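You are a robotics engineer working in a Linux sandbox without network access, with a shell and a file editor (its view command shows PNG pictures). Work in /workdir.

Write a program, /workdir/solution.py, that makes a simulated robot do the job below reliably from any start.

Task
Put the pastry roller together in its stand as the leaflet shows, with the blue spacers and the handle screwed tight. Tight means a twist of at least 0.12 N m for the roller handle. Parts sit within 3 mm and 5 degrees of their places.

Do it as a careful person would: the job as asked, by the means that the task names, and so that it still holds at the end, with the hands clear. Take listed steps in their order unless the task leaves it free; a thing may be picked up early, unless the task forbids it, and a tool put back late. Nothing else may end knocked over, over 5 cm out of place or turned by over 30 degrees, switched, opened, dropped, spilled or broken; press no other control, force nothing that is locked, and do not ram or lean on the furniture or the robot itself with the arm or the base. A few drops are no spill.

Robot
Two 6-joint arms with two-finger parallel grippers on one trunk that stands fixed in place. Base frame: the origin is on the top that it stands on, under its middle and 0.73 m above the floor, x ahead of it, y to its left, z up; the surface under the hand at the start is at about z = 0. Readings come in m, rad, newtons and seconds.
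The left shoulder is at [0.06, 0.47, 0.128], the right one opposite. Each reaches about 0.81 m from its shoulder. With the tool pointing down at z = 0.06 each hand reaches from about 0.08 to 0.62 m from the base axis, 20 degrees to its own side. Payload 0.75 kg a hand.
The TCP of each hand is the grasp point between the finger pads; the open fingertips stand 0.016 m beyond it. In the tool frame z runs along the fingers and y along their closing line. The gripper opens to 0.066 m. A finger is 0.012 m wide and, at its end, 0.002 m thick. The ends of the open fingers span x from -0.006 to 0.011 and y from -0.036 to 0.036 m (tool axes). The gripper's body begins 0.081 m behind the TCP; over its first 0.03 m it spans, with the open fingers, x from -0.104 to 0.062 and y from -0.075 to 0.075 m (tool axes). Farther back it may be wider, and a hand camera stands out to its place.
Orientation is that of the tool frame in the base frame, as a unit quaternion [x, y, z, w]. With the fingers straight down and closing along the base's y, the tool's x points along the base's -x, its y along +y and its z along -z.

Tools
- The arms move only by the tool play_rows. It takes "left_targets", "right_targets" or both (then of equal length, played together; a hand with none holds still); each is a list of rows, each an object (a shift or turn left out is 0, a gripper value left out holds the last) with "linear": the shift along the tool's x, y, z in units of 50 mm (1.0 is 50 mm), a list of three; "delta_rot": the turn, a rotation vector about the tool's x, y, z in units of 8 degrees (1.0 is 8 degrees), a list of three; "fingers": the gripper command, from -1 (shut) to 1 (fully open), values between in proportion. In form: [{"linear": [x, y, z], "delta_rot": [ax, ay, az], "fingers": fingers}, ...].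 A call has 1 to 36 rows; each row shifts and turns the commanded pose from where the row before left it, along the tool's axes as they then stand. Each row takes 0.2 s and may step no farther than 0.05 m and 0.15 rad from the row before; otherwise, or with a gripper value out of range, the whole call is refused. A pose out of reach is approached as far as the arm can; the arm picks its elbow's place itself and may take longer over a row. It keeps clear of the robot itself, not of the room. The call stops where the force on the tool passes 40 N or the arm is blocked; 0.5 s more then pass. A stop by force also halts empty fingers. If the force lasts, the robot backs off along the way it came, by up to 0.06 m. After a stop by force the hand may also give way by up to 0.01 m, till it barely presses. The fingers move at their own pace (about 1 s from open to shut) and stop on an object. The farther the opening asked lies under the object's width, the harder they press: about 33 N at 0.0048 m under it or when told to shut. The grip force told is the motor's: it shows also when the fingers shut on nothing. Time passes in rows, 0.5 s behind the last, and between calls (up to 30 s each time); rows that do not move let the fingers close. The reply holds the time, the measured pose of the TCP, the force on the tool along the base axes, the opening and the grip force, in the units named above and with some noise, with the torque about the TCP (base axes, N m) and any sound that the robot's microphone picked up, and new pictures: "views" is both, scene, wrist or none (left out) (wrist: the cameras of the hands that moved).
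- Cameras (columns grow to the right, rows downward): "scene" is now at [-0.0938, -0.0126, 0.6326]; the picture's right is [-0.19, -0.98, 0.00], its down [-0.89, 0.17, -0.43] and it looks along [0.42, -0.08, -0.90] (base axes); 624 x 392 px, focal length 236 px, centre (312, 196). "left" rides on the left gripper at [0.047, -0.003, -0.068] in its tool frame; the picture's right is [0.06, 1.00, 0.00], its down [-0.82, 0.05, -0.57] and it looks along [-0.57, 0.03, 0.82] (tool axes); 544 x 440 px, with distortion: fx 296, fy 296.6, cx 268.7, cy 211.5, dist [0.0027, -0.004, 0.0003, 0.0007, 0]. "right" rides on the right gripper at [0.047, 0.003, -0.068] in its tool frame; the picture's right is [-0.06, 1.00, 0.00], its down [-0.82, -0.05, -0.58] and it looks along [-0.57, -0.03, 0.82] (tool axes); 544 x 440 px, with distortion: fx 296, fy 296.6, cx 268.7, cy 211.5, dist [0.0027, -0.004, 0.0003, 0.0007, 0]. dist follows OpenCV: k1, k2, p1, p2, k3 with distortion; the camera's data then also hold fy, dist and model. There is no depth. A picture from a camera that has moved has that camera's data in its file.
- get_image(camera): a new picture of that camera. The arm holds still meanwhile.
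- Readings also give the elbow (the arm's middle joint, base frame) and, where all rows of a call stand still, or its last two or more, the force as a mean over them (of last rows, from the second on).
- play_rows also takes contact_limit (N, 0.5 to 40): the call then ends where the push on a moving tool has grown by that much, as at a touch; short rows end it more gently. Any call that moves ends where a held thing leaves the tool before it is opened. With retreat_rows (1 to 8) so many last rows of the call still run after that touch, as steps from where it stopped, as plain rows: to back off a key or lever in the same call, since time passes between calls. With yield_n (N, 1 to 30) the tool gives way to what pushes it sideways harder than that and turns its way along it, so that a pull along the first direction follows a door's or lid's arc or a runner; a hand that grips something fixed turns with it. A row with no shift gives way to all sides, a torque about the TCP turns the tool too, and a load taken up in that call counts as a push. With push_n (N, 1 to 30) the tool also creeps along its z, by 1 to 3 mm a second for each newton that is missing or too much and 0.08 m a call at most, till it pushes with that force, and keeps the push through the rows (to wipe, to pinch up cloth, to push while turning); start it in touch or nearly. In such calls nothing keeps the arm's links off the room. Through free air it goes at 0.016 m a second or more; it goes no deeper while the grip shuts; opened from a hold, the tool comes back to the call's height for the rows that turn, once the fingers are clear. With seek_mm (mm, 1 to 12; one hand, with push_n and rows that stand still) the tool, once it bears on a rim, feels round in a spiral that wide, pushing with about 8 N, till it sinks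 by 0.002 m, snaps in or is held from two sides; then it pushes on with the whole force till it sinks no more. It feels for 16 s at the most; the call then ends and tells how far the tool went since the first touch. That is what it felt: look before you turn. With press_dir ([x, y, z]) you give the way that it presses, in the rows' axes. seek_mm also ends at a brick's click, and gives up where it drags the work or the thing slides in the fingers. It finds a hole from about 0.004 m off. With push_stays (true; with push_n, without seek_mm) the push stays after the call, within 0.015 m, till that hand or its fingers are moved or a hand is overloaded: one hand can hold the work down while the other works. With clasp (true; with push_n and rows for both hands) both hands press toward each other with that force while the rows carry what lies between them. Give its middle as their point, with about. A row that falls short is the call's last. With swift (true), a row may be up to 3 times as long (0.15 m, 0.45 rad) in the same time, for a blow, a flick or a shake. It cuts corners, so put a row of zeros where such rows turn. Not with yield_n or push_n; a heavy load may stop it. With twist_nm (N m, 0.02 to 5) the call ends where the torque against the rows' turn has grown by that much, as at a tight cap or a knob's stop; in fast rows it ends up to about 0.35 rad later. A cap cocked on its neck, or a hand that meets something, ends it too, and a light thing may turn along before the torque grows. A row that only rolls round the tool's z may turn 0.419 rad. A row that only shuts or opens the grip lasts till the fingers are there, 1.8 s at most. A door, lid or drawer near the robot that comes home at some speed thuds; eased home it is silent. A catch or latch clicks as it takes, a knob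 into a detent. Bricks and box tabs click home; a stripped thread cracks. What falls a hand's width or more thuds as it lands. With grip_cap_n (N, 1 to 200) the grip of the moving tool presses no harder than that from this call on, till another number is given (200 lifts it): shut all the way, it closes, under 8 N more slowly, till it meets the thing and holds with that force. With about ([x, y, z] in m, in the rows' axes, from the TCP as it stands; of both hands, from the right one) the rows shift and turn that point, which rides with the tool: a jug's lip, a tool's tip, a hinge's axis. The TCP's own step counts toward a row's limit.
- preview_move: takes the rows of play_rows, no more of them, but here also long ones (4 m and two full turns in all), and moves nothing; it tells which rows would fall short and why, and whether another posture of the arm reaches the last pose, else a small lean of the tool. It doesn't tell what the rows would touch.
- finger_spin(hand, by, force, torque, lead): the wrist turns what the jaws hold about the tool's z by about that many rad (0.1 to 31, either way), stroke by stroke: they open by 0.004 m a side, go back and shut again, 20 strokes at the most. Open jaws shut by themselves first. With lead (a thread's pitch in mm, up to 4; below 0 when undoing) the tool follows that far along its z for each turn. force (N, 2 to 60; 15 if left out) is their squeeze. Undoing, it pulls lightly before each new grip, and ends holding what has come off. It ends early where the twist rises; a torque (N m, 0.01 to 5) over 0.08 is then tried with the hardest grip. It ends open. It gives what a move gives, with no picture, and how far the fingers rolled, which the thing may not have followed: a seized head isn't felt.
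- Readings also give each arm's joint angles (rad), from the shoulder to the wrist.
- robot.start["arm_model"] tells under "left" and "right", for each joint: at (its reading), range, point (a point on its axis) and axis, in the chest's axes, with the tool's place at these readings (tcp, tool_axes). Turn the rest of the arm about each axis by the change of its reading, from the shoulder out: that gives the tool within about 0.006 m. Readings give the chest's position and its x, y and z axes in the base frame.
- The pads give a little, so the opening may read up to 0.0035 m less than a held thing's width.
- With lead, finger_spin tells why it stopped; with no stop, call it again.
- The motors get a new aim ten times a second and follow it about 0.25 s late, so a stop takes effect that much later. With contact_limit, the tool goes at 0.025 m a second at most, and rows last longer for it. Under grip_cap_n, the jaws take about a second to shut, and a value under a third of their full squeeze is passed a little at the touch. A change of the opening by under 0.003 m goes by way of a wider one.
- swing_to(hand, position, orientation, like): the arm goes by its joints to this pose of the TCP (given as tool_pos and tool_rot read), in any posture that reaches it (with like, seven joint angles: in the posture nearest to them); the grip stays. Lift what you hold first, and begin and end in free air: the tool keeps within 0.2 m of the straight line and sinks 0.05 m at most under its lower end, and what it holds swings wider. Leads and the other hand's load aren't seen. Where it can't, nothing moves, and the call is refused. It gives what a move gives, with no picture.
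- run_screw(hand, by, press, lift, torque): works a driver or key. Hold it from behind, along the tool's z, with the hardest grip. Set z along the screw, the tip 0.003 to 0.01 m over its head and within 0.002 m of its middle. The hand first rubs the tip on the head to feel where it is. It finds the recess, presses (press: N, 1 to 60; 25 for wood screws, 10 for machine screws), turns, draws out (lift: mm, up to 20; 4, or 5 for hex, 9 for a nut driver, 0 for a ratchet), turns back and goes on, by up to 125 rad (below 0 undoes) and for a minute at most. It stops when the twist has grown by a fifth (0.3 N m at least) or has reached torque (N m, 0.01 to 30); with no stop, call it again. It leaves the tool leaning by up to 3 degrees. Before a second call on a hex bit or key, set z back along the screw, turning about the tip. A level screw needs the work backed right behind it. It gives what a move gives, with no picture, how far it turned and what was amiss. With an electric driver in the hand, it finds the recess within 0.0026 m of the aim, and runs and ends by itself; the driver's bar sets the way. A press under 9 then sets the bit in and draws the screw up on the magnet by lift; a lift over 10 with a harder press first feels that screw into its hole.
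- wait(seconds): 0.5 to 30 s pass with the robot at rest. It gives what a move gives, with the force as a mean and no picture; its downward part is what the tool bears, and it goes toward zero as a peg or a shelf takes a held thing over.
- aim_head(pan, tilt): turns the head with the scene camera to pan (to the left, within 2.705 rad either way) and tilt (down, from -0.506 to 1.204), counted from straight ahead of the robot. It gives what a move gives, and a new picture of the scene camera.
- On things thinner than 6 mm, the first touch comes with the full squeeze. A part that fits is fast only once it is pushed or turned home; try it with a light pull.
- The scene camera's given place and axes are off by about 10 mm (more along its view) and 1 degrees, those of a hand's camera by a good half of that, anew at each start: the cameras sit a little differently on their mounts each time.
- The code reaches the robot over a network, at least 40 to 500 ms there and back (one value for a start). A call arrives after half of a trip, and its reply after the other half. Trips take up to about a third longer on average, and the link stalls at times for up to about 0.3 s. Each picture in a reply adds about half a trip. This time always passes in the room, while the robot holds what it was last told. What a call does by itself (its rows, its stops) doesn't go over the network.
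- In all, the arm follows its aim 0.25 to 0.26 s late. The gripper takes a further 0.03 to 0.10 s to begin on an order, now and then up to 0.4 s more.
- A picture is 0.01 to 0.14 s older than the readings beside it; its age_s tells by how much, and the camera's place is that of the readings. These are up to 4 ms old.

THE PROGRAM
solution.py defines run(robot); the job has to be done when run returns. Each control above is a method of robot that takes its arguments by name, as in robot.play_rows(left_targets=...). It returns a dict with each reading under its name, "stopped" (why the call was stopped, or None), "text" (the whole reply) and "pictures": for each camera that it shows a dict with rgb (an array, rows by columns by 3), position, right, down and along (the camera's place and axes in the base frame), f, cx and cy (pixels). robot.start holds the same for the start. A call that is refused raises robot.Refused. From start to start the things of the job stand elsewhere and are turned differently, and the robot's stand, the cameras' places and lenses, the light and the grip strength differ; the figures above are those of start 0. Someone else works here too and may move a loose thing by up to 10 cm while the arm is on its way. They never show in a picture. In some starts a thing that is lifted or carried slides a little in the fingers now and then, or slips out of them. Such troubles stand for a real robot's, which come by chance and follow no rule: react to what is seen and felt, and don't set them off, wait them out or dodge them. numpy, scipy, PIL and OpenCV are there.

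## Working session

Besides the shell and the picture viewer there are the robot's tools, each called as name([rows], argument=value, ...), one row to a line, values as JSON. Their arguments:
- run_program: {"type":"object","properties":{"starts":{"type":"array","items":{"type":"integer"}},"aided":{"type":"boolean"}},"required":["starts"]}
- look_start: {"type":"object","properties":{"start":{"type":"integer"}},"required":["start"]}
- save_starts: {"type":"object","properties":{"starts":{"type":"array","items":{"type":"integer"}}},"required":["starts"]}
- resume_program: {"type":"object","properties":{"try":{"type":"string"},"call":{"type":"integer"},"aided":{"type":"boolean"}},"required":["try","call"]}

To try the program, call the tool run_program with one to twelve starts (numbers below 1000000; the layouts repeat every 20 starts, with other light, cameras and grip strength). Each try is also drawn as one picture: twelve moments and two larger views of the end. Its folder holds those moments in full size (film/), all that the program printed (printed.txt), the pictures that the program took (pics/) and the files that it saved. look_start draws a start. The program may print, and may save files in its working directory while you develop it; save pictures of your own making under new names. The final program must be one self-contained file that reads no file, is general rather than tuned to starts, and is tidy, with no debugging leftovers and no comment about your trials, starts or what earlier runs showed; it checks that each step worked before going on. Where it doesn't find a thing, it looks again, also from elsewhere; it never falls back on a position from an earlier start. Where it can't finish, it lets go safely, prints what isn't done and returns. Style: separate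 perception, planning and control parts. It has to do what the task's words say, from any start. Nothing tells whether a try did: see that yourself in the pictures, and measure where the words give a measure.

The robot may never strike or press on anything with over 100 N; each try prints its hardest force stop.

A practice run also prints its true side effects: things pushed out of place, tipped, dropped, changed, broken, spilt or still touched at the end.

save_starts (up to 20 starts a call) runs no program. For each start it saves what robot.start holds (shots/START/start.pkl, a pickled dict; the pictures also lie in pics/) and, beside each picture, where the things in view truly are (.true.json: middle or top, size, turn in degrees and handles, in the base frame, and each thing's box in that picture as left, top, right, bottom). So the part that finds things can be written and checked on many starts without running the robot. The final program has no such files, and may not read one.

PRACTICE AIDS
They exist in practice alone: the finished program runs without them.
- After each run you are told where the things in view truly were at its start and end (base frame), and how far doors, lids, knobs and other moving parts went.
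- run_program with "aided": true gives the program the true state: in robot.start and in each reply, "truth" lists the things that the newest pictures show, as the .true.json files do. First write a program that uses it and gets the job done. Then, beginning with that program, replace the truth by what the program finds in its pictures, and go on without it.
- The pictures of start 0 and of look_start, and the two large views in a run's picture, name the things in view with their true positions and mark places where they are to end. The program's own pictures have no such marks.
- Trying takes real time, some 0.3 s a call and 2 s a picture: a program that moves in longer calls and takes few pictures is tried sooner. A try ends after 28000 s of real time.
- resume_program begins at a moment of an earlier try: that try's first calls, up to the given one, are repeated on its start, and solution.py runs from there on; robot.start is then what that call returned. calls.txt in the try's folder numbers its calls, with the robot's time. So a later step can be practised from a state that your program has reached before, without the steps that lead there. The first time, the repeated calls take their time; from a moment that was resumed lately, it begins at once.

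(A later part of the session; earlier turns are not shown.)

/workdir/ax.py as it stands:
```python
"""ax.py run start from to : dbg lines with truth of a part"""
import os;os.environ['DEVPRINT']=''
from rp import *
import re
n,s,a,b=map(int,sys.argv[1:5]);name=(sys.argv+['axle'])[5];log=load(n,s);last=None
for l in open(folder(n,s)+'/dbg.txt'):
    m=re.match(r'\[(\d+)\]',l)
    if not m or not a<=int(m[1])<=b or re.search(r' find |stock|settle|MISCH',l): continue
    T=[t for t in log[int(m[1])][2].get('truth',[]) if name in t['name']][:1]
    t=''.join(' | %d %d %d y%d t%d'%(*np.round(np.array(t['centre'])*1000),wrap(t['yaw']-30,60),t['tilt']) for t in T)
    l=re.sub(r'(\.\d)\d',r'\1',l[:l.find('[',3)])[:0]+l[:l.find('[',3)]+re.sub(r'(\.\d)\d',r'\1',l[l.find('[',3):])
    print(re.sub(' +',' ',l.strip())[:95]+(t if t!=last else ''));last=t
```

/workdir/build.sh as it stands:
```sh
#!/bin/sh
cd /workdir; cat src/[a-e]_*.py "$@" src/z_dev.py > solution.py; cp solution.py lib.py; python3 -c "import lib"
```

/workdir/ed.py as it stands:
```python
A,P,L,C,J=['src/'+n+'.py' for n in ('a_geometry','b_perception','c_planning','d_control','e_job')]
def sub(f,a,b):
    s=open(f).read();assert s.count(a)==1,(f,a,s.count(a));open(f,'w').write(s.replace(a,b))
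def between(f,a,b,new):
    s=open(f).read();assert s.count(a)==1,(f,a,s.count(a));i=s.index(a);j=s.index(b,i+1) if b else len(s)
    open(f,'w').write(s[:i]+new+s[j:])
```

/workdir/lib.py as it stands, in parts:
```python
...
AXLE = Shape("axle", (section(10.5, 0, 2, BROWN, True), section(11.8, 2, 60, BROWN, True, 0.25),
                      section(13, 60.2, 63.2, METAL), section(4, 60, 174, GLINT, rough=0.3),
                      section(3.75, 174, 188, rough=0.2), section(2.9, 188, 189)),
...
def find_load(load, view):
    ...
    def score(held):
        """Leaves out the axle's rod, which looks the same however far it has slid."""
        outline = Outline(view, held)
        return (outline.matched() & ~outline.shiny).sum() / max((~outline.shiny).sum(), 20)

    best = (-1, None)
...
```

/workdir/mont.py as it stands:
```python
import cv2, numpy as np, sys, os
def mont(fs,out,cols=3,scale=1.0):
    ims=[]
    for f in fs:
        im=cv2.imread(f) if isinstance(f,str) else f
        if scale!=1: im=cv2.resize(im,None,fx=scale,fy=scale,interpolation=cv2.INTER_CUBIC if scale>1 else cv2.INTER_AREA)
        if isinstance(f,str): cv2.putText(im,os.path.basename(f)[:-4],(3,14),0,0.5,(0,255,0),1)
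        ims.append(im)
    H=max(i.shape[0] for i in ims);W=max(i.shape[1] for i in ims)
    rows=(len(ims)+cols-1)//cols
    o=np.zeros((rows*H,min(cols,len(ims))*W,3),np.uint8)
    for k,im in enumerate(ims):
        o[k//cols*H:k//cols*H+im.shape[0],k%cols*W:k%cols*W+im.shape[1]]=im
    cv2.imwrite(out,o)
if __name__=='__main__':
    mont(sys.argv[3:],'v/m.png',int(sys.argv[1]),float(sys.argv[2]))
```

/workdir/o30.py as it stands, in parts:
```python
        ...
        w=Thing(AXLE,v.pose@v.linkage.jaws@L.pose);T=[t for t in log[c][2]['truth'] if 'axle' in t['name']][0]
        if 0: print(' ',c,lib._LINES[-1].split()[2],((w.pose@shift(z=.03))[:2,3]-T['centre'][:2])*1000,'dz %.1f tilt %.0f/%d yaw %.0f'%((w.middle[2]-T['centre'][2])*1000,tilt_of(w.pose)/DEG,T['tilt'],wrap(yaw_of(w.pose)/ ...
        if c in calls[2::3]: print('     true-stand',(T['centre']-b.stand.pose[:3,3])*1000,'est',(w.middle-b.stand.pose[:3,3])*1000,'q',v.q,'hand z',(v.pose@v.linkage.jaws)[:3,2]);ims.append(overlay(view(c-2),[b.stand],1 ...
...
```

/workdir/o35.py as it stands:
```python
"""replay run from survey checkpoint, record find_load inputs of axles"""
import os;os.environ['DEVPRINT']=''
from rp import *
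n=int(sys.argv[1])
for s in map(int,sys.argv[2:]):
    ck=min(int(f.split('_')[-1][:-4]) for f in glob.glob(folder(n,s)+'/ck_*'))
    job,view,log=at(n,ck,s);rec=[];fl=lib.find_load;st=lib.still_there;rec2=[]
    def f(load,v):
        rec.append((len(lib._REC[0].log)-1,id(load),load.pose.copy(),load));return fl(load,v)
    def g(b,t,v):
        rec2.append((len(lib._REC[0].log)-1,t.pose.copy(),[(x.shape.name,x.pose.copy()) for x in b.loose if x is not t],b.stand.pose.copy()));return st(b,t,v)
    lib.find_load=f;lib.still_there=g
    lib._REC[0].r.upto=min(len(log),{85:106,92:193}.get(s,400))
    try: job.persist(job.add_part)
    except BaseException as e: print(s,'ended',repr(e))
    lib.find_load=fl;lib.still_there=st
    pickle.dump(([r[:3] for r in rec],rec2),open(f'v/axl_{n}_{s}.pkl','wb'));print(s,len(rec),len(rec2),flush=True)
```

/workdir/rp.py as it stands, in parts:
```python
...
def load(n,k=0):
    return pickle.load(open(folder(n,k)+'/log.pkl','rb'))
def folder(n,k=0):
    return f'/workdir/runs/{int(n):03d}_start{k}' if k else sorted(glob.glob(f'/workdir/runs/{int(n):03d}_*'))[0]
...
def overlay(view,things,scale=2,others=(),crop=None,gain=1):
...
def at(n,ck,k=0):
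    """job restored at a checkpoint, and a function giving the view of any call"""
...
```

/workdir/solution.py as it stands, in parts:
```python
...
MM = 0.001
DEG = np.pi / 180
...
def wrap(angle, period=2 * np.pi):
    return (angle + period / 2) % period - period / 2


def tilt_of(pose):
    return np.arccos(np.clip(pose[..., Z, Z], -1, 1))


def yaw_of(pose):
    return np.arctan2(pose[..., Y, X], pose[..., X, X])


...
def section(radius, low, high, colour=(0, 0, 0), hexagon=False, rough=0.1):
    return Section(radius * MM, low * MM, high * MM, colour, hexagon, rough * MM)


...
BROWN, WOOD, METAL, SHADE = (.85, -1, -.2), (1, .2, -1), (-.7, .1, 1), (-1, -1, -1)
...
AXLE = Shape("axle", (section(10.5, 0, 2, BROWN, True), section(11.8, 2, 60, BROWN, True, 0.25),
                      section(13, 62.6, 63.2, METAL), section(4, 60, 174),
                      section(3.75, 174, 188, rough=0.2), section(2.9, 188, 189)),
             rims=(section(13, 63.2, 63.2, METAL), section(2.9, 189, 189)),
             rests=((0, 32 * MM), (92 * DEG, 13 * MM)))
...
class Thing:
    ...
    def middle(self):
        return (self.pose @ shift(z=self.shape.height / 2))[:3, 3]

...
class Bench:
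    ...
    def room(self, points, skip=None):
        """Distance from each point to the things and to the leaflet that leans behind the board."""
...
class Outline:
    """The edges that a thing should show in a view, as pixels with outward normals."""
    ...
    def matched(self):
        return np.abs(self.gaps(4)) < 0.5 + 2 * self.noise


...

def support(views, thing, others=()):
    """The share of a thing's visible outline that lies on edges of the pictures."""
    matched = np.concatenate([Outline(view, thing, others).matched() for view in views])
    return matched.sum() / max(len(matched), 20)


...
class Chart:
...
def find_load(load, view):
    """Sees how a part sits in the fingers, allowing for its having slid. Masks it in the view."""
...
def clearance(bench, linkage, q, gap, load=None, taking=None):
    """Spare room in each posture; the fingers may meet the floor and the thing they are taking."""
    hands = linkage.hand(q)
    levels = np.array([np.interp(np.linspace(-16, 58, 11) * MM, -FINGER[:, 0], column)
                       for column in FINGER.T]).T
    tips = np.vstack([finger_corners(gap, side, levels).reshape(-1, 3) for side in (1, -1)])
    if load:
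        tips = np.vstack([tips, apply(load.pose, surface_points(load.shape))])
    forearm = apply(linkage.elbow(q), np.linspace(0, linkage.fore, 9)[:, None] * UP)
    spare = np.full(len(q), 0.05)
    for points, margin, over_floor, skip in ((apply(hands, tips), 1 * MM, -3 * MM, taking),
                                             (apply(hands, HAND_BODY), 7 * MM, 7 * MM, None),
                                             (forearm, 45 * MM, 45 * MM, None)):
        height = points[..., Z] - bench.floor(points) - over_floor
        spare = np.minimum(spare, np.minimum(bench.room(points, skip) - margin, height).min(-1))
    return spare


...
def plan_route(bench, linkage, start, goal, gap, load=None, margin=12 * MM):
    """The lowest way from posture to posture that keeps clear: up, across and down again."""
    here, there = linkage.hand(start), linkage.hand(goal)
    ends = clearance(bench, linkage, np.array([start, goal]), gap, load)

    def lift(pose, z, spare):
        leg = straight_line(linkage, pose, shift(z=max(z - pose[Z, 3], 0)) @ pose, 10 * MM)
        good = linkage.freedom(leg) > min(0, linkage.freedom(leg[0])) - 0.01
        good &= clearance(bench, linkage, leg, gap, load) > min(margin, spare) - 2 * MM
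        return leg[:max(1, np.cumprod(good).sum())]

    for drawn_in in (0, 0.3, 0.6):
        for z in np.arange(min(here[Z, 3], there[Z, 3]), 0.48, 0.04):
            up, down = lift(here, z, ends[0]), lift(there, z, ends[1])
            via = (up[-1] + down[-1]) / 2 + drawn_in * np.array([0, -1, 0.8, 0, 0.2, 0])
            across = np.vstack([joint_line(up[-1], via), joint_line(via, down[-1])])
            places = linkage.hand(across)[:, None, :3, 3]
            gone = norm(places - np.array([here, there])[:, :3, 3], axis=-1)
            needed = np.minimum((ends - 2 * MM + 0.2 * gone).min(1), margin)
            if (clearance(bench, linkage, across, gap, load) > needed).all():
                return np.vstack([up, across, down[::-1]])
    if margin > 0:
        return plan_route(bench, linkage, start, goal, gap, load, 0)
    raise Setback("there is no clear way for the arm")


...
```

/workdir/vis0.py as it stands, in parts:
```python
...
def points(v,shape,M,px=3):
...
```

```bash
cd /workdir && export OMP_NUM_THREADS=1 && sleep 60; cat v/a.txt | tail -3; (timeout 500 python3 o35.py 23 78 80 81 > v/b.txt 2>&1); cat v/b.txt; python3 - <<'E'
from ed import *
sub(P,'''        """Leaves out the axle's rod, which looks the same however far it has slid."""
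        outline = Outline(view, held)
        return (outline.matched() & ~outline.shiny).sum() / max((~outline.shiny).sum(), 20)''','''        """Leaves out the axle's rod, which looks the same however far it has slid."""
        outline = Outline(view, held)
        telling = outline.points[:, Z] < 65 * MM
        return (outline.matched() & telling).sum() / max(telling.sum(), 20)''')
E
cat > o36.py <<'E'
import os;os.environ['DEVPRINT']=''
from rp import *
ims=[];show=sys.argv[1:]
for f in sorted(glob.glob('v/axl_*.pkl')):
    n,s=map(int,f[6:-4].split('_'));ck=min(int(f.split('_')[-1][:-4]) for f in glob.glob(folder(n,s)+'/ck_*'))
    job,view,log=at(n,ck,s);last=None;k=0
    S=[t for r in log[:ck] for t in r[2].get('truth',[]) if 'stand' in t['name']][0];off=np.array(S['centre'])[:2]-job.bench.stand.pose[:2,3]
    for c,i,pose in pickle.load(open(f,'rb'))[0]:
        if i!=last: L=Thing(AXLE,pose);last=i;k=0
        k+=1;v=view(c)
        if v.gap<.005 or v.gap>.008 or k>5: continue
        try: find_load(L,v)
        except Setback as e: print(e)
        w=Thing(AXLE,v.pose@v.linkage.jaws@L.pose);T=[t for t in log[c][2]['truth'] if 'axle' in t['name']][0]
        line=lib._LINES[-1];o=Outline(view(c),w);t=o.points[:,2]<.065
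        print(s,c,'h%3.0f'%(np.arctan2(L.pose[0,2],-L.pose[2,2])/DEG),line.split()[2],t.sum(),np.round(np.fromstring(line[line.index('[',3)+1:line.index(']',8)],sep=' ')).astype(int),'err',np.round(np.r_[w.middle[:2]+off-T['centre'][:2],w.middle[2]-T['centre'][2]]*1000).astype(int),'tilt %.0f/%d yaw %.0f'%(tilt_of(w.pose)/DEG,T['tilt'],wrap(yaw_of(w.pose)/DEG-T['yaw'],60)*(T['tilt']<15)))
        if f'{s}:{c}' in show: ims.append(overlay(view(c),[w],2,crop=(272,190,200,380)))
if ims: mont(ims,'v/m.png',4,1)
E
./build.sh >/dev/null; cp final_v1.py solution.py; python3 o36.py
```

```text
Trying again, as the axle does not go into its place.
Trying again, as the axle could not be taken.
83 29 22
Trying again, as dropped axle.
78 5 4
Trying again, as dropped axle.
Trying again, as the axle is not where it was.
80 4 6
Trying again, as dropped axle.
Trying again, as the axle is not where it was.
81 8 7
76 82 h-27 0.83 199 [0 0 0 1 0 1] err [ 1 -2  0] tilt 1/0 yaw 1
76 88 h-25 0.62 164 [  0  -1 -32  -2   0 -16] err [-2  0  3] tilt 5/5 yaw 1
76 120 h-24 0.84 204 [ 0 -3  1 -3  0  2] err [-1 -1  1] tilt 1/1 yaw 2
76 122 h-25 0.89 205 [1 1 1 0 0 1] err [-1  0  1] tilt 0/0 yaw 3
76 124 h-24 0.65 205 [0 0 0 0 0 0] err [0 0 0] tilt 0/0 yaw 3
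77 61 h-27 0.82 183 [ 1  0  0  0  0 -1] err [ 2 -1  0] tilt 1/0 yaw -0
the axle sits badly in the fingers
77 82 h-55 0.40 137 [ 1  0  0  0 -1  1] err [ 1 -2  2] tilt 89/89 yaw -0
77 84 h-50 0.46 146 [ 5 -1  2 -2 -5  4] err [4 5 1] tilt 2/4 yaw 1
77 86 h-56 0.56 141 [-4  2  1  3  6  0] err [0 0 1] tilt 5/4 yaw -2
the axle sits badly in the fingers
77 148 h-55 0.45 170 [-4 -1  0 -2  3 -7] err [-3  3  5] tilt 88/92 yaw 0
77 150 h-52 0.48 179 [ 2  2  2  1 -3 -5] err [ 2 -7  1] tilt 3/5 yaw 2
77 152 h-52 0.65 179 [ 0 -1  0 -1  0 -2] err [ 3 -7  1] tilt 2/6 yaw 1
77 284 h 54 1.00 35 [ 2  0 -1  0 -1  1] err [-2  3  1] tilt 101/101 yaw -0
77 286 h 54 0.89 35 [ 0  0 -1  0  0 -1] err [2 1 2] tilt 0/0 yaw 2
77 288 h 54 0.83 36 [ 0 -1  0  0  0  2] err [1 1 2] tilt 1/0 yaw 4
78 60 h-25 0.83 215 [-1 -1  0 -1  1 -1] err [-2 -1  0] tilt 1/0 yaw -1
78 87 h-59 0.45 173 [ -2   1  -1   0   4 -10] err [ 0 -1  4] tilt 88/90 yaw 0
78 89 h-58 0.64 173 [ 1  0  0  0 -1  1] err [1 4 0] tilt 3/5 yaw 0
78 91 h-58 0.65 175 [-1  0  0  0  0  1] err [ 2  4 -1] tilt 3/6 yaw 1
80 65 h-26 0.79 214 [ 1  0  0  0 -1  2] err [ 0 -1  0] tilt 1/1 yaw -0
80 136 h-56 0.60 174 [-1  0 -1  0  1 -4] err [ 1  2 -2] tilt 71/68 yaw -0
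80 138 h-54 0.58 177 [ 1  0  0  0 -2 -1] err [ 1  0 -3] tilt 2/2 yaw -2
80 140 h-54 0.58 178 [ 0  0  0  0 -1  1] err [ 0  1 -2] tilt 0/0 yaw -1
81 59 h-28 0.81 203 [-2  1  0  1  2  1] err [ 1 -1  0] tilt 2/1 yaw -0
81 116 h 58 0.60 43 [-3  2  4  1  3  5] err [ 2 -5  2] tilt 90/89 yaw 0
81 118 h 57 0.70 43 [ 2 -1  0  0 -1  1] err [-1  0  6] tilt 1/1 yaw 9
81 120 h 57 0.61 44 [-1 -1  0  0  1 11] err [-1  0  5] tilt 1/1 yaw 20
81 133 h 58 0.69 42 [ 0 -1 -2  0  1 20] err [0 0 3] tilt 1/1 yaw -17
81 136 h 56 0.84 45 [ 1 -1 -1 -1 -1 16] err [-2  0  2] tilt 2/1 yaw -1
83 61 h-26 0.73 205 [ 1 -1  1 -1 -1 -1] err [ 0 -1  0] tilt 1/0 yaw -1
the axle sits badly in the fingers
83 88 h-55 0.23 133 [ 0  0 -9  0 -1  0] err [-6  4  0] tilt 89/89 yaw 0
83 90 h-55 0.80 124 [ 1  0 -7  0  0 -1] err [0 0 0] tilt 2/3 yaw 8
83 92 h-55 0.47 124 [-1  0  0  0  1  0] err [ 1 -1 -1] tilt 4/4 yaw 8
83 103 h-56 0.93 122 [-1  0  0  0  1  0] err [ 1 -1 -1] tilt 3/4 yaw 11
83 106 h-56 0.89 122 [0 0 0 0 0 0] err [ 1 -1  0] tilt 3/4 yaw 10
83 290 h-25 0.77 194 [ 1 -1  1 -1 -1  1] err [ 0 -1  1] tilt 1/1 yaw 2
83 292 h-25 0.92 196 [ 0 -1 -1  0  0  0] err [ 1 -1  0] tilt 1/0 yaw 2
83 294 h-25 0.77 193 [0 0 0 0 0 0] err [ 1 -1  0] tilt 1/1 yaw 2
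85 57 h-27 0.77 177 [-1 -1  2  0  0  1] err [1 0 1] tilt 1/0 yaw -1
85 84 h-61 0.35 165 [-5  3 -5  2  5 -1] err [-1 -2 -4] tilt 81/76 yaw 0
85 86 h-58 0.59 162 [ 3  0  0  0 -3 -2] err [ 0 -1 -3] tilt 3/1 yaw -1
85 88 h-57 0.49 164 [ 1  0  0  0 -1  0] err [ 0  0 -2] tilt 3/2 yaw -1
87 57 h-24 0.79 193 [ 2 -2 -2 -2 -2 -9] err [-4  2  1] tilt 2/2 yaw 6
the axle sits badly in the fingers
87 63 h-24 0.21 193 [ -3   4 -11   1   0   0] err [-10  11  46] tilt 1/19 yaw 0
87 83 h-43 0.28 26 [ 28   7   2   3 -12   0] err [-6  1 -1] tilt 78/76 yaw -0
87 85 h-39 1.00 46 [10  3  0  2 -4  0] err [-2 -2  0] tilt 12/13 yaw 1
87 87 h-38 0.95 42 [ 1  1  0  0 -1  0] err [ 0 -2 -2] tilt 9/9 yaw 2
87 94 h-39 0.95 38 [-4 -1  1  0  1  0] err [ 0 -1 -2] tilt 2/2 yaw 1
87 97 h-40 0.95 38 [ 0 -1  0 -1  1  0] err [ 0 -2 -2] tilt 0/1 yaw 1
92 57 h-26 0.60 177 [ 0 -4 -2 -1  0  2] err [-2 -4 -3] tilt 1/1 yaw 0
92 94 h 70 0.78 51 [ 0  1 -1  1  1  1] err [ 1 -2  3] tilt 88/90 yaw 0
92 96 h 71 0.75 48 [0 0 1 0 1 3] err [ 0 -2  5] tilt 2/2 yaw 3
92 98 h 44 0.70 31 [ 33   5   3   4 -27   0] err [ -1 -12  -4] tilt 27/1 yaw 2
92 103 h 45 0.74 35 [-2  2  0  1  1  0] err [ -2 -15   2] tilt 1/30 yaw 0
92 107 h 45 0.97 30 [-2 -2  0 -1  0  1] err [-14  -8   3] tilt 1/32 yaw 0
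92 170 h-56 0.60 179 [-1  0  0  0  2 -1] err [-2 -1 -2] tilt 61/60 yaw -0
92 172 h-55 0.57 182 [ 1  0  0  0 -2  0] err [ 1 -1 -2] tilt 1/0 yaw 0
92 174 h-55 0.52 179 [-1  0  0  0  0  0] err [ 0 -1 -3] tilt 1/1 yaw 0
93 57 h-26 0.69 191 [ 0 -3 -1 -2  0  0] err [ 2 -2 -1] tilt 1/1 yaw 2
the axle sits badly in the fingers
93 78 h-55 0.17 98 [-1  0  2  0  1  0] err [2 1 0] tilt 89/89 yaw -0
93 81 h-53 0.84 119 [ 5  3  0  1 -2  0] err [ 1 -1 -1] tilt 1/2 yaw -0
93 83 h-53 0.86 119 [0 0 0 0 0 0] err [-1 -2 -1] tilt 3/1 yaw 0
93 94 h-53 0.88 118 [ 1 -1  0 -1  0  0] err [-1 -2 -2] tilt 6/4 yaw -0
93 97 h-54 0.85 121 [0 1 0 0 1 0] err [-1 -3 -1] tilt 5/3 yaw 0
93 218 h-26 0.58 164 [ -4  -5 -34  -2   0  11] err [1 0 1] tilt 1/1 yaw -3
```

```bash
cd /workdir && export OMP_NUM_THREADS=1 && sed -i 's/crop=(272,190,200,380)/crop=(272,165,170,330)/' o36.py && python3 o36.py 77:82 77:148 83:88 85:84 93:78 87:83 92:98 92:174 >/dev/null && echo ok
```

```text
ok
```

View /workdir/v/m.png

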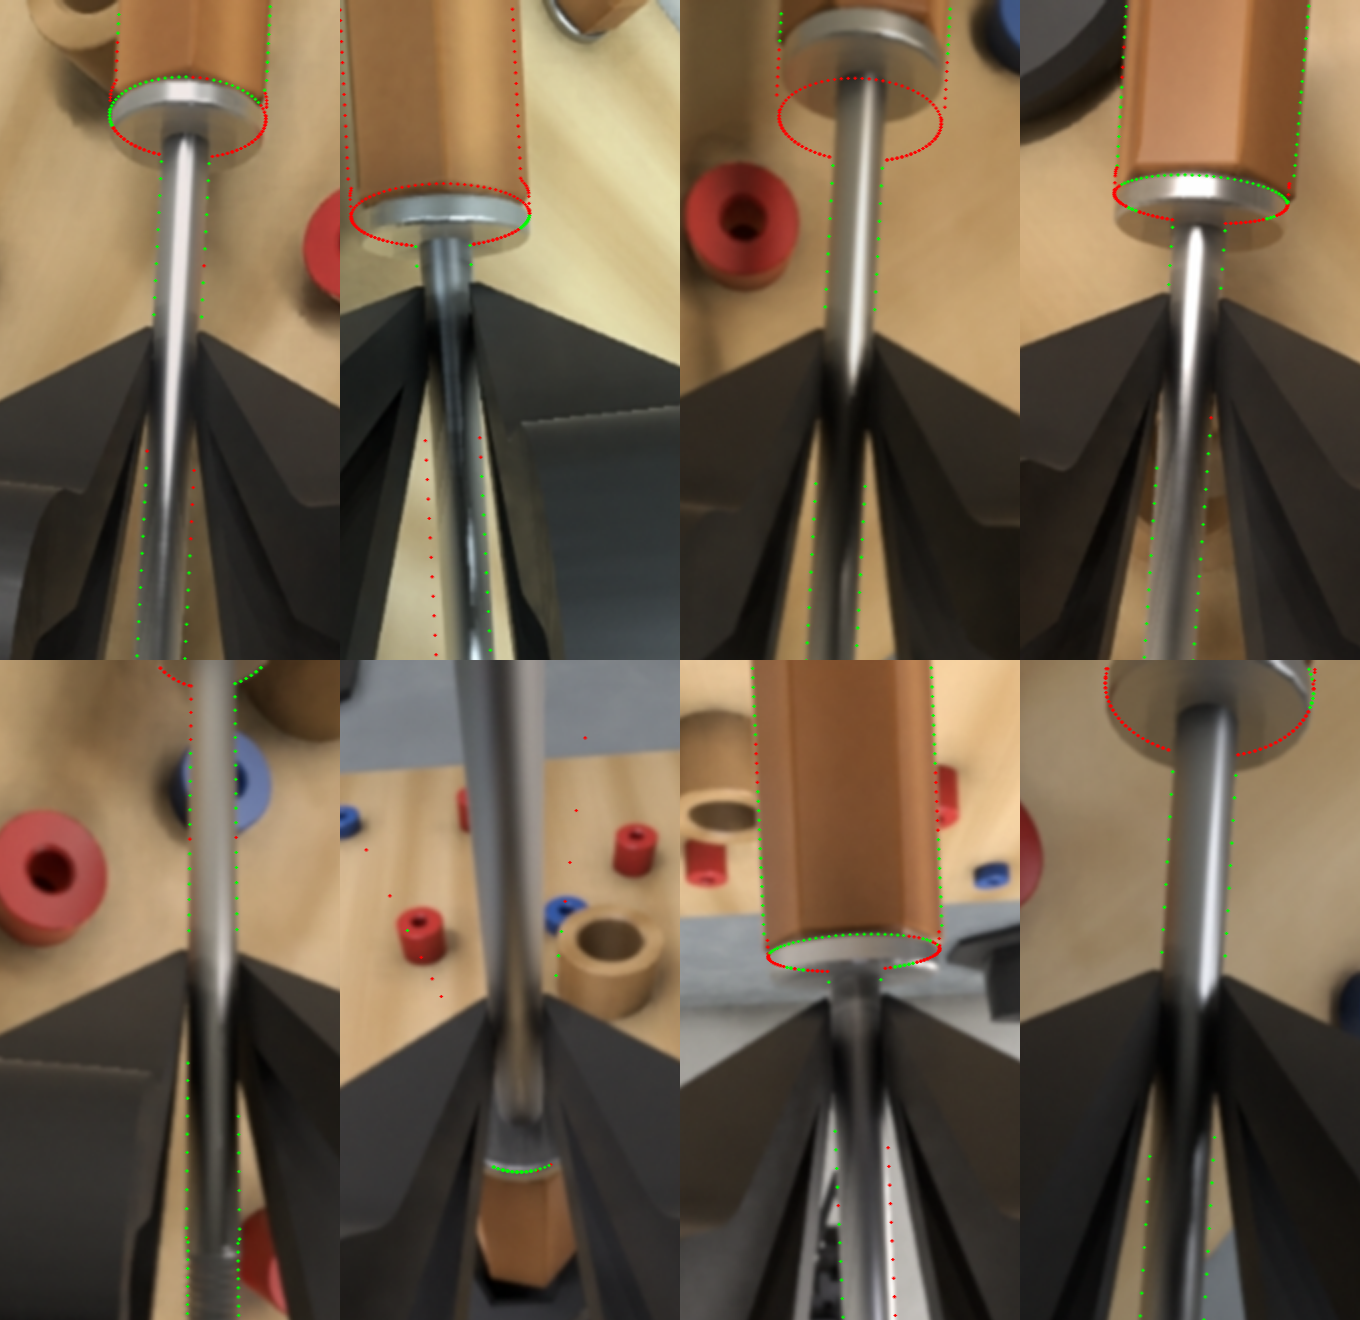

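```bash
cd /workdir && export OMP_NUM_THREADS=1 && python3 - <<'E'
from ed import *
sub(P,'''        """Leaves out the axle's rod, which looks the same however far it has slid."""
        outline = Outline(view, held)
        telling = outline.points[:, Z] < 65 * MM
        return (outline.matched() & telling).sum() / max(telling.sum(), 20)''','''        """The axle's rod looks the same however far it has slid, so the rest must match by itself."""
        outline = Outline(view, held)
        matched = outline.matched()
        return min(share_of(matched), share_of(matched[outline.points[:, Z] < 65 * MM]))''')
sub(P,'''def support(views, thing, others=()):
    """The share of a thing's visible outline that lies on edges of the pictures."""
    matched = np.concatenate([Outline(view, thing, others).matched() for view in views])
    return matched.sum() / max(len(matched), 20)''','''def share_of(matched):
    return matched.sum() / max(len(matched), 20)


def support(views, thing, others=()):
    """The share of a thing's visible outline that lies on edges of the pictures."""
    return share_of(np.concatenate([Outline(view, thing, others).matched() for view in views]))''')
sub(A,'section(13, 60.2, 63.2, METAL)','section(13, 60.2, 63.2)')
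sub(A,'rims=(section(13, 63.2, 63.2, METAL)','rims=(section(13, 60.2, 60.2, METAL)')
E
./build.sh >/dev/null; cp final_v1.py solution.py; python3 o36.py 77:82 77:148 83:88 85:84 93:78 92:57 92:98 92:174 | awk '{ if ($3 ~ /h-2/) {a=a" "$4} else print } END {print a}'
```

```text
77 82 h-55 0.83 108 [ 2 -1  2  0  0  2] err [1 0 0] tilt 88/89 yaw -0
77 84 h-55 0.77 109 [0 0 0 0 0 1] err [1 0 1] tilt 3/4 yaw 0
77 86 h-55 0.85 109 [0 0 0 0 0 2] err [0 0 1] tilt 3/4 yaw 0
77 148 h-58 0.72 137 [-4 -1  3 -2  3 -8] err [-5  0  4] tilt 91/92 yaw -0
77 150 h-58 0.82 137 [1 0 0 0 0 0] err [ 0 -3  2] tilt 4/5 yaw -0
77 152 h-58 0.79 138 [ 0  0  0  0  0 -1] err [ 1 -3  2] tilt 4/6 yaw -0
77 284 h 54 1.00 35 [ 2  0  0  0 -1  1] err [-3  3  0] tilt 101/101 yaw -0
77 286 h 54 0.89 35 [ 0  0 -1  0  0 -2] err [1 0 3] tilt 0/0 yaw 3
77 288 h 55 0.91 35 [ 0 -1  0  0  0  2] err [1 0 4] tilt 1/0 yaw 4
78 87 h-56 0.57 143 [ 0  2  2  1  1 -9] err [0 2 7] tilt 85/90 yaw 0
78 89 h-59 0.92 142 [-2 -2  0 -2  3  1] err [1 4 3] tilt 3/5 yaw 1
78 91 h-59 0.87 142 [-2 -1  0  0  1  2] err [3 4 2] tilt 5/6 yaw 3
80 136 h-53 0.76 146 [ 2 -1  3 -1 -2 -3] err [ 0 -1  2] tilt 68/68 yaw -0
80 138 h-53 0.89 145 [ 0  0  0  0  0 -1] err [1 2 1] tilt 3/2 yaw -1
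80 140 h-53 0.88 147 [0 0 0 0 0 0] err [0 2 1] tilt 1/0 yaw -1
81 116 h 57 0.62 40 [-1  1  1  1  2 24] err [ 0 -2  1] tilt 90/89 yaw -0
81 118 h 57 0.81 43 [ 1 -1  1  0  0 -7] err [0 1 5] tilt 1/1 yaw 20
81 120 h 58 0.59 41 [-1  1  0  0  0  5] err [1 1 4] tilt 1/1 yaw 25
81 133 h 58 0.70 40 [-1  0  1  0  1 13] err [1 0 5] tilt 0/1 yaw -18
81 136 h 57 0.70 44 [ 1 -2 -4 -1 -1 19] err [0 0 0] tilt 1/1 yaw 1
83 88 h-55 0.76 90 [ 0  0 -6  0  0  0] err [-1  0  1] tilt 88/89 yaw 0
83 90 h-55 0.83 86 [0 0 0 0 0 0] err [-1  1  1] tilt 2/3 yaw 8
83 92 h-55 0.90 88 [0 0 0 0 0 0] err [-1  1  0] tilt 3/4 yaw 8
83 103 h-55 0.76 82 [-1  0  0  0  1  0] err [-1  1  0] tilt 2/4 yaw 11
83 106 h-56 0.78 81 [0 0 0 0 1 0] err [0 0 0] tilt 3/4 yaw 10
85 84 h-56 0.81 136 [-1  2 -1  1  1  0] err [0 1 1] tilt 76/76 yaw 0
85 86 h-56 0.90 135 [ 0  0  0  0  0 -2] err [1 2 1] tilt 0/1 yaw -1
85 88 h-55 0.88 135 [0 0 0 0 0 0] err [1 2 1] tilt 1/2 yaw -1
87 83 h-44 0.42 13 [ 28   7   2   3 -11   0] err [-6  1 -1] tilt 78/76 yaw -0
87 85 h-41 0.72 22 [ 5  1  2  1 -2  0] err [-2  0  2] tilt 10/13 yaw 2
87 87 h-40 0.86 22 [ 2  1  0  1 -1  0] err [0 0 0] tilt 7/9 yaw 2
87 94 h-41 0.86 19 [-2  0 -1  0  1  0] err [ 0 -2  0] tilt 1/2 yaw 1
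87 97 h-41 0.90 19 [-1 -1  0  0  0  0] err [ 0 -2 -1] tilt 1/1 yaw 1
92 94 h 71 0.80 51 [0 1 0 0 2 1] err [ 2 -3  2] tilt 89/90 yaw -0
92 96 h 72 0.76 50 [0 0 1 0 1 2] err [0 0 7] tilt 3/2 yaw 1
the axle sits badly in the fingers
92 98 h 72 0.31 50 [-1  1  0  0  1  0] err [ 0 -1  6] tilt 1/1 yaw 1
92 103 h 75 0.96 51 [-6  0 -2  0  3 -1] err [ 0 -1  5] tilt 30/30 yaw 0
92 107 h 76 1.00 50 [ 0  0 -1  0  0  0] err [0 0 3] tilt 31/32 yaw 0
92 170 h-55 0.80 142 [ 0  0  3  0  0 -1] err [0 0 2] tilt 59/60 yaw -0
92 172 h-54 0.76 145 [0 0 0 0 0 0] err [ 1 -2  1] tilt 1/0 yaw -0
92 174 h-55 0.69 146 [0 0 0 0 0 0] err [ 0 -1  0] tilt 1/1 yaw -0
93 78 h-55 0.91 65 [2 1 2 0 0 0] err [ 1  2 -1] tilt 88/89 yaw -0
93 81 h-54 0.68 68 [ 1  0  0  0 -1  0] err [2 1 1] tilt 1/2 yaw 0
93 83 h-53 0.75 66 [ 2  1 -1  0 -1  0] err [0 0 0] tilt 4/1 yaw 0
93 94 h-54 0.75 66 [ 0 -1  0 -1  0  0] err [ 0  0 -1] tilt 6/4 yaw -0
93 97 h-54 0.77 66 [-1  0  0  0  0  0] err [1 1 0] tilt 5/3 yaw 0
 0.77 0.67 0.69 0.87 0.77 0.78 0.79 0.75 0.90 0.67 0.72 0.89 0.75 0.74 0.73 0.38 0.71 0.62 0.49
```

```bash
cd /workdir && export OMP_NUM_THREADS=1 && cat > o37.py <<'E'
"""standard-hold axle: score and error for model variants"""
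import os;os.environ['DEVPRINT']=''
from rp import *
cases=[]
for f in sorted(glob.glob('v/axl_*.pkl')+glob.glob('v/loads_*.pkl')):
    n,s=map(int,f[:-4].split('_')[1:]);ck=min(int(f.split('_')[-1][:-4]) for f in glob.glob(folder(n,s)+'/ck_*'))
    job,view,log=at(n,ck,s);last=None
    S=[t for r in log[:ck] for t in r[2].get('truth',[]) if 'stand' in t['name']][0];off=np.array(S['centre'])[:2]-job.bench.stand.pose[:2,3]
    D=pickle.load(open(f,'rb'));D=D[0] if 'axl' in f else [d for d in D if d[1]=='axle']
    for c,i,pose in D:
        if i!=last: last=i;seq=[];abs(np.arctan2(pose[0,2],-pose[2,2])/DEG+30)<9 and cases.append((n,s,pose,off,seq))
        v=view(c);T=[t for t in log[c][2]['truth'] if 'axle' in t['name']]
        if .005<v.gap<.008 and T and T[0]['tilt']<12 and len(seq)<4: seq.append((c,v,T[0]))
def run(name,show=()):
    R=[];ims=[]
    for n,s,pose,off,seq in cases:
        L=Thing(AXLE,pose)
        for k,(c,v,T) in enumerate(seq):
            u=copy(v);u.clear=v.clear.copy()
            try: find_load(L,u)
            except Setback as e: pass
            w=Thing(AXLE,v.pose@v.linkage.jaws@L.pose);sc=float(lib._LINES[-1].split()[2])
            R.append((s,c,sc,*((w.middle[:2]+off-T['centre'][:2])*1000),(w.middle[2]-T['centre'][2])*1000,tilt_of(w.pose)/DEG-T['tilt'],wrap(yaw_of(w.pose)/DEG-T['yaw'],60)))
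            if f'{s}:{c}' in show: ims.append(overlay(v,[w],3,crop=(272,90,113,170)))
    R=np.array(R);print(name,len(R),'score %.2f'%R[:,2].mean(),'rms',np.sqrt((R[:,3:]**2).mean(0)),'low',[(int(r[0]),int(r[1]),float(r[2])) for r in R if r[2]<.6])
    if ims: mont(ims,'v/m.png',4,1)
if __name__=='__main__':
    secs=list(AXLE.sections)
    for name,col,rims in (('old',METAL,[section(13,63.2,63.2,METAL)]),('none/60',(0,0,0),[section(13,60.2,60.2,METAL)]),('metal/60',METAL,[section(13,60.2,60.2,METAL)])):
        secs[2]=section(13,60.2,63.2,col);object.__setattr__(AXLE,'sections',tuple(secs));object.__setattr__(AXLE,'rims',tuple(rims)+AXLE.rims[-1:])
        run(name,sys.argv[1:] if name=='none/60' else ())
E
python3 o37.py 92:57 87:57 93:218 76:88 76:120 80:65 83:61 93:57
```

```text
old 36 score 0.76 rms [1.4  1.43 1.55 0.76 2.25] low [(93, 218, 0.58)]
none/60 36 score 0.75 rms [1.22 1.06 1.35 0.88 2.07] low [(93, 218, 0.49), (52, 70, 0.57)]
metal/60 36 score 0.72 rms [1.59 1.57 1.82 1.02 2.06] low [(93, 218, 0.53), (52, 70, 0.57), (55, 61, 0.59)]
```

View /workdir/v/m.png

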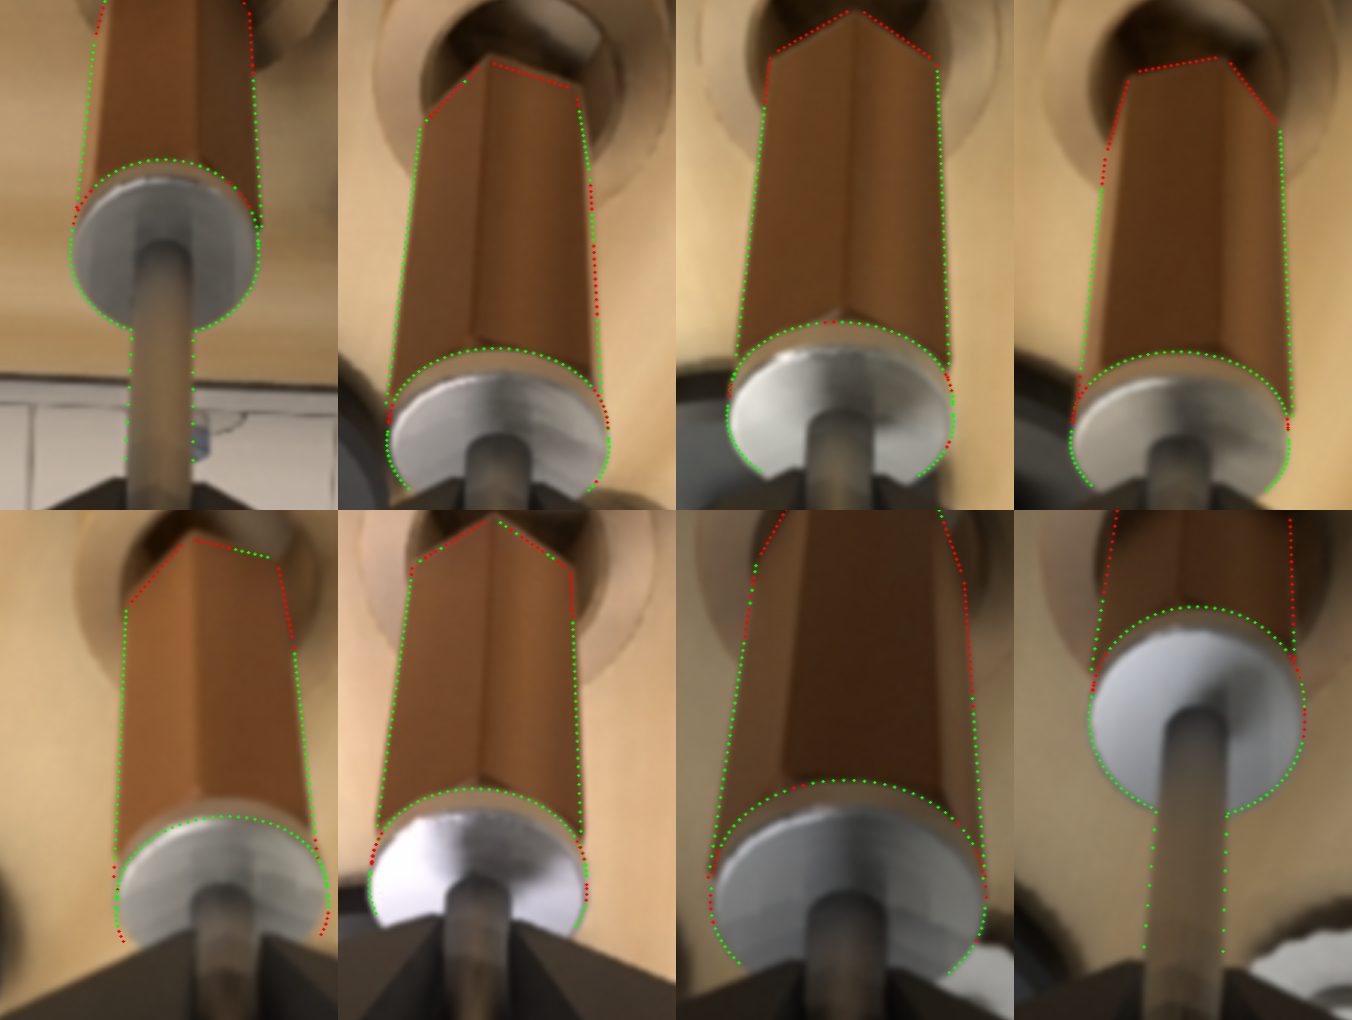

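```bash
cd /workdir && export OMP_NUM_THREADS=1 && python3 - <<'E'
from o37 import *
secs=list(AXLE.sections);N=(0,0,0)
for name,col,rims in (('none/60M,63N',N,[section(13,60.2,60.2,METAL),section(13,63.2,63.2)]),('none/60N,63N',N,[section(13,60.2,60.2),section(13,63.2,63.2)]),('none/60M,63N 12.6',N,[section(13,60.2,60.2,METAL),section(12.6,63,63,rough=.2)]),('none/60M,63M',N,[section(13,60.2,60.2,METAL),section(13,63.2,63.2,METAL)])):
    secs[2]=section(13,60.2,63.2,col);object.__setattr__(AXLE,'sections',tuple(secs));object.__setattr__(AXLE,'rims',tuple(rims)+AXLE.rims[-1:])
    run(name)
E
python3 ax.py 23 93 196 222
```

```text
none/60M,63N 36 score 0.73 rms [1.31 1.36 3.86 0.74 3.35] low [(93, 218, 0.43), (47, 69, 0.57), (52, 70, 0.54)]
none/60N,63N 36 score 0.74 rms [1.32 1.15 3.95 0.67 3.28] low [(93, 218, 0.49), (52, 70, 0.57)]
none/60M,63N 12.6 36 score 0.76 rms [1.66 1.34 4.22 0.76 3.32] low [(93, 218, 0.42), (47, 60, 0.58), (51, 63, 0.57), (52, 70, 0.57)]
none/60M,63M 36 score 0.77 rms [1.33 1.16 1.36 0.62 2.27] low [(93, 218, 0.46), (52, 70, 0.56)]
[205] stand 0.92 [ 0.0 -0.3 0. 0. 0. -1.6] | 380 150 103 y-15 t0
[205] in place axle 0.04 [-0.8 3.9 0.0 0.2 0.4 0. ] 1.0
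[205] in place axle 0.20 [ 2.3 -0.5 -0.7 0.4 -0.2 1. ] 0.0
[205] in place axle 0.11 [-0.1 3.7 -0.1 0.1 -0.0 11. ] 0.5
[205] fetch axle left True [397.5 141.2 103.2] 0.1 tilt -27.0 28.0 [-0.6 0.1 1.8 -0.4 0.7 0.9]
[208] again axle 0.93 [ 0.3 0.2 -0.1 0.4 -0.9 1. ]
[210] again axle 0.91 [-0.8 -0.2 -0.1 -0.2 0.4 -1. ]
[216] gap 6.90 33.6 | 380 151 103 y-15 t0
[218] load 0.58 [ -3.7 -5.1 -34.0 -1.6 0.4 10.8] gap 7.1 | 379 149 104 y-2 t1
[218] SETBACK there is no clear way for the arm
[218] SETBACK there is no clear way for the arm
[218] SETBACK there is no clear way for the arm
[218] SETBACK there is no clear way for the arm
[218] SETBACK there is no clear way for the arm
[218] SETBACK there is no clear way for the arm
[218] SETBACK there is no clear way for the arm
[218] SETBACK there is no clear way for the arm
[218] SETBACK there is no clear way for the arm
```

```bash
cd /workdir && export OMP_NUM_THREADS=1 && python3 - <<'E'
from ed import *
sub(A,'rims=(section(13, 60.2, 60.2, METAL), section(2.9, 189, 189)),','rims=(section(13, 60.2, 60.2, METAL), section(13, 63.2, 63.2, METAL), section(2.9, 189, 189)),')
sub(L,'''        spare = np.minimum(spare, np.minimum(bench.room(points, skip) - margin, height).min(-1))
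    return spare''','''        spare = np.minimum(spare, np.minimum(bench.room(points, skip) - margin, height).min(-1))
    return spare''')
sub(L,'''        good &= clearance(bench, linkage, leg, gap, load) > min(margin, spare) - 2 * MM
        return''','''        spare = clearance(bench, linkage, leg, gap)
        good &= spare > min(margin, spare[0]) - 2 * MM
        return''')
sub(L,'def lift(pose, z, spare):','def lift(pose, z):')
sub(L,'up, down = lift(here, z, ends[0]), lift(there, z, ends[1])','up, down = lift(here, z), lift(there, z)')
E
./build.sh >/dev/null; cp final_v1.py solution.py; python3 o36.py | awk '{ if ($3 ~ /h-2/) {a=a" "$4} else if ($3=="h") printf "%s:%s+%s ",$1,$2,$5; else printf "%s:%s %s ",$1,$2,$4 } END {print "\n"a}'; python3 ax.py 23 76 48 90; python3 ax.py 23 83 76 290 | grep -v "down\|stand\| load " | head -50
```

```text
77:82 0.41 77:84 0.74 77:86 0.79 77:148 0.50 77:150 0.67 77:152 0.74 77:284+0.74 77:286+0.68 77:288+0.83 78:87 0.53 78:89 0.69 78:91 0.74 80:136 0.56 80:138 0.57 80:140 0.58 81:116+0.57 81:118+0.68 81:120+0.50 81:133+0.64 81:136+0.70 83:88 0.45 83:90 0.90 83:92 0.75 83:103 0.87 83:106 0.85 85:84 0.53 85:86 0.64 85:88 0.58 the:axle badly 87:83 0.51 87:85 0.91 87:87 0.91 87:94 0.87 87:97 0.76 92:94+0.62 92:96+0.80 the:axle badly 92:98+0.42 92:103+0.86 92:107+0.81 92:170 0.56 92:172 0.56 92:174 0.49 93:78 0.58 93:81 0.72 93:83 0.75 93:94 0.77 93:97 0.73 
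 0.83 0.66 0.73 0.87 0.75 0.82 0.84 0.80 0.87 0.75 0.78 0.91 0.79 0.79 0.78 0.13 0.76 0.72 0.46
[51] again axle 0.97 [ -0.2 0.8 -0.3 1.8 0.6 -10. ] | 380 200 103 y20 t0
[53] again axle 1.00 [ 0.4 0.0 -0.2 0.2 -0.3 2. ]
[66] gap 0.00 15.6 | 378 198 104 y21 t2
[68] SETBACK the fingers did not get the axle | 380 200 103 y17 t0
[70] stand 0.94 [ 0.0 -0.0 0. 0. 0. 0. ]
[70] fetch axle left True [365.9 203.0 103.4] 1.3 tilt -27.0 28.0 [-0.6 0. 2.0 -0.1 0.6 0.2]
[72] again axle 0.94 [11.7 -4.9 0.0 -2.1 -0.8 22. ]
[72] fetch axle left True [375.4 205.8 103.3] 0.9 tilt -27.0 28.0 [-0.7 0. 2.1 0. 0.5 0.0]
[74] again axle 0.81 [-0.0 -0.9 0.0 -0.5 -0.0 -1. ]
[76] again axle 0.92 [ 0.0 2.0 -0.1 2.0 0.2 -1. ]
[80] gap 7.10 21.9
[82] load 0.83 [ 0.1 0.3 -0.4 0.6 -0.0 0.9] gap 7.1 | 381 200 147 y16 t0
[86] DROPPED axle | 365 162 103 y8 t0
[86] SETBACK dropped axle
[88] load 0.62 [ -0.2 -1.2 -32.3 -2.0 -0.2 -15.7] gap 7.4 | 385 198 133 y-18 t5
[78] again axle 0.41 [-0.5 0.0 8.9 -0. -0.1 -6. ] | 212 133 23 y-11 t89
[78] fetch axle left True [211.2 143.2 23.1] 89.0 tilt -55.0 28.0 [-1.3 0.0 2.4 1.0 0.4 1.5]
[80] again axle 0.42 [-0.1 0.0 -1.4 0.0 -0.0 9. ]
[82] again axle 0.42 [ 0.2 -0.6 -0.5 -0.2 0.1 2. ]
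[86] gap 6.90 26.4 | 212 133 22 y13 t89
[191] SETBACK the axle does not go into its place | 279 -50 175 y-30 t3
[225] in place axle 0.10 [ -0.8 -2.7 0.9 -0.0 0.0 -20. ] 0.4
[225] in place axle 0.09 [ -0.4 5.5 -3.0 -0.9 -0.3 -16.9] 0.0
[225] in place axle 0.10 [-2.8 -2.1 -0.6 -0.1 0.3 -3. ] 0.4
[225] fetch axle left True [335.7 104.3 102.9] 0.1 tilt -27.0 28.0 [-0.8 0.1 1.8 -0.3 0.7 0.6]
[229] again axle 0.94 [ -0.3 0.2 -0.1 1.0 0.2 -17. ]
[229] fetch axle left True [336. 102.7 102.8] 0.9 tilt -27.0 28.0 [-0.8 0.1 1.8 -0.3 0.7 0.7]
[231] again axle 0.91 [ 0.0 -0.4 -0.0 -0.5 -0.3 -13. ]
[233] again axle 0.96 [ 0.0 -0.3 -0.0 0.1 0.0 -30. ]
[234] fetch axle left True [335.5 102.5 102.7] 0.5 tilt -27.0 28.0 [-0.7 0.2 1.8 -0.4 0.8 1.0]
[236] again axle 0.89 [-0.6 0.3 -0.5 0.5 0.3 28. ]
[236] fetch axle left True [335.4 102.2 102.2 ] 1.2 tilt -27.0 28.0 [-0.7 0.2 1.7 -0.4 0.8 1.0]
[238] again axle 0.85 [-0.0 -0.4 0.1 -0.2 -0.0 -3. ]
[240] again axle 0.97 [ 0.2 -0.7 -0.1 -0.2 -0.1 -24. ]
[241] fetch axle left True [335.2 101.9 102.1] 0.6 tilt -27.0 28.0 [-0.7 0.2 1.8 -0.4 0.8 1.0]
[243] again axle 0.86 [-0.5 0.4 -0.0 0.0 0.0 29. ]
[243] fetch axle left True [335.2 102.6 102.1] 0.6 tilt -27.0 28.0 [-0.7 0.2 1.8 -0.4 0.8 1.0]
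[245] again axle 0.89 [0.3 0.1 0.1 0.2 0.0 2. ]
[247] again axle 0.95 [ 0.4 -0.7 0.0 -0.2 -0.0 28. ]
[248] fetch axle left True [335.7 101.8 102.2] 0.6 tilt -27.0 28.0 [-0.7 0.2 1.8 -0.4 0.8 1.0]
[250] again axle 0.91 [ 0.1 1.0 0.0 0.3 -0.0 -30. ]
[250] fetch axle left True [335.5 102.3 102.3] 1.0 tilt -27.0 28.0 [-0.7 0.2 1.8 -0.4 0.8 1.0]
[252] again axle 0.91 [-0.1 0.5 -0.0 0.4 0.1 -1. ]
[254] again axle 0.96 [ 0.2 -0.8 0.0 -0.2 -0.2 -29. ]
[255] SETBACK the axle could not be taken
[275] fetch axle left True [335.5 104.1 103.2] 0.0 tilt -27.0 28.0 [-0.8 0.1 1.8 -0.4 0.7 0.8]
[278] again axle 0.85 [ -0.0 0.0 0.3 -0.0 -0.0 -24. ]
[278] fetch axle left True [335.4 104.3 103.6] 0.1 tilt -27.0 28.0 [-0.7 0.2 1.8 -0.4 0.8 1.0]
[280] again axle 0.87 [ -0.4 1. -0.0 1.0 0.7 -17. ]
[280] fetch axle left True [335.5 103.3 103.5] 1.2 tilt -27.0 28.0 [-0.7 0.2 1.7 -0.4 0.9 1.1 ]
[282] again axle 0.95 [-0.1 -0.0 0.3 -0.0 -0.1 -1. ]
[284] again axle 0.92 [ 0.1 0.2 -0.2 0.3 0.2 -10. ]
[288] gap 6.90 26.1 | 331 100 103 y-16 t0
```

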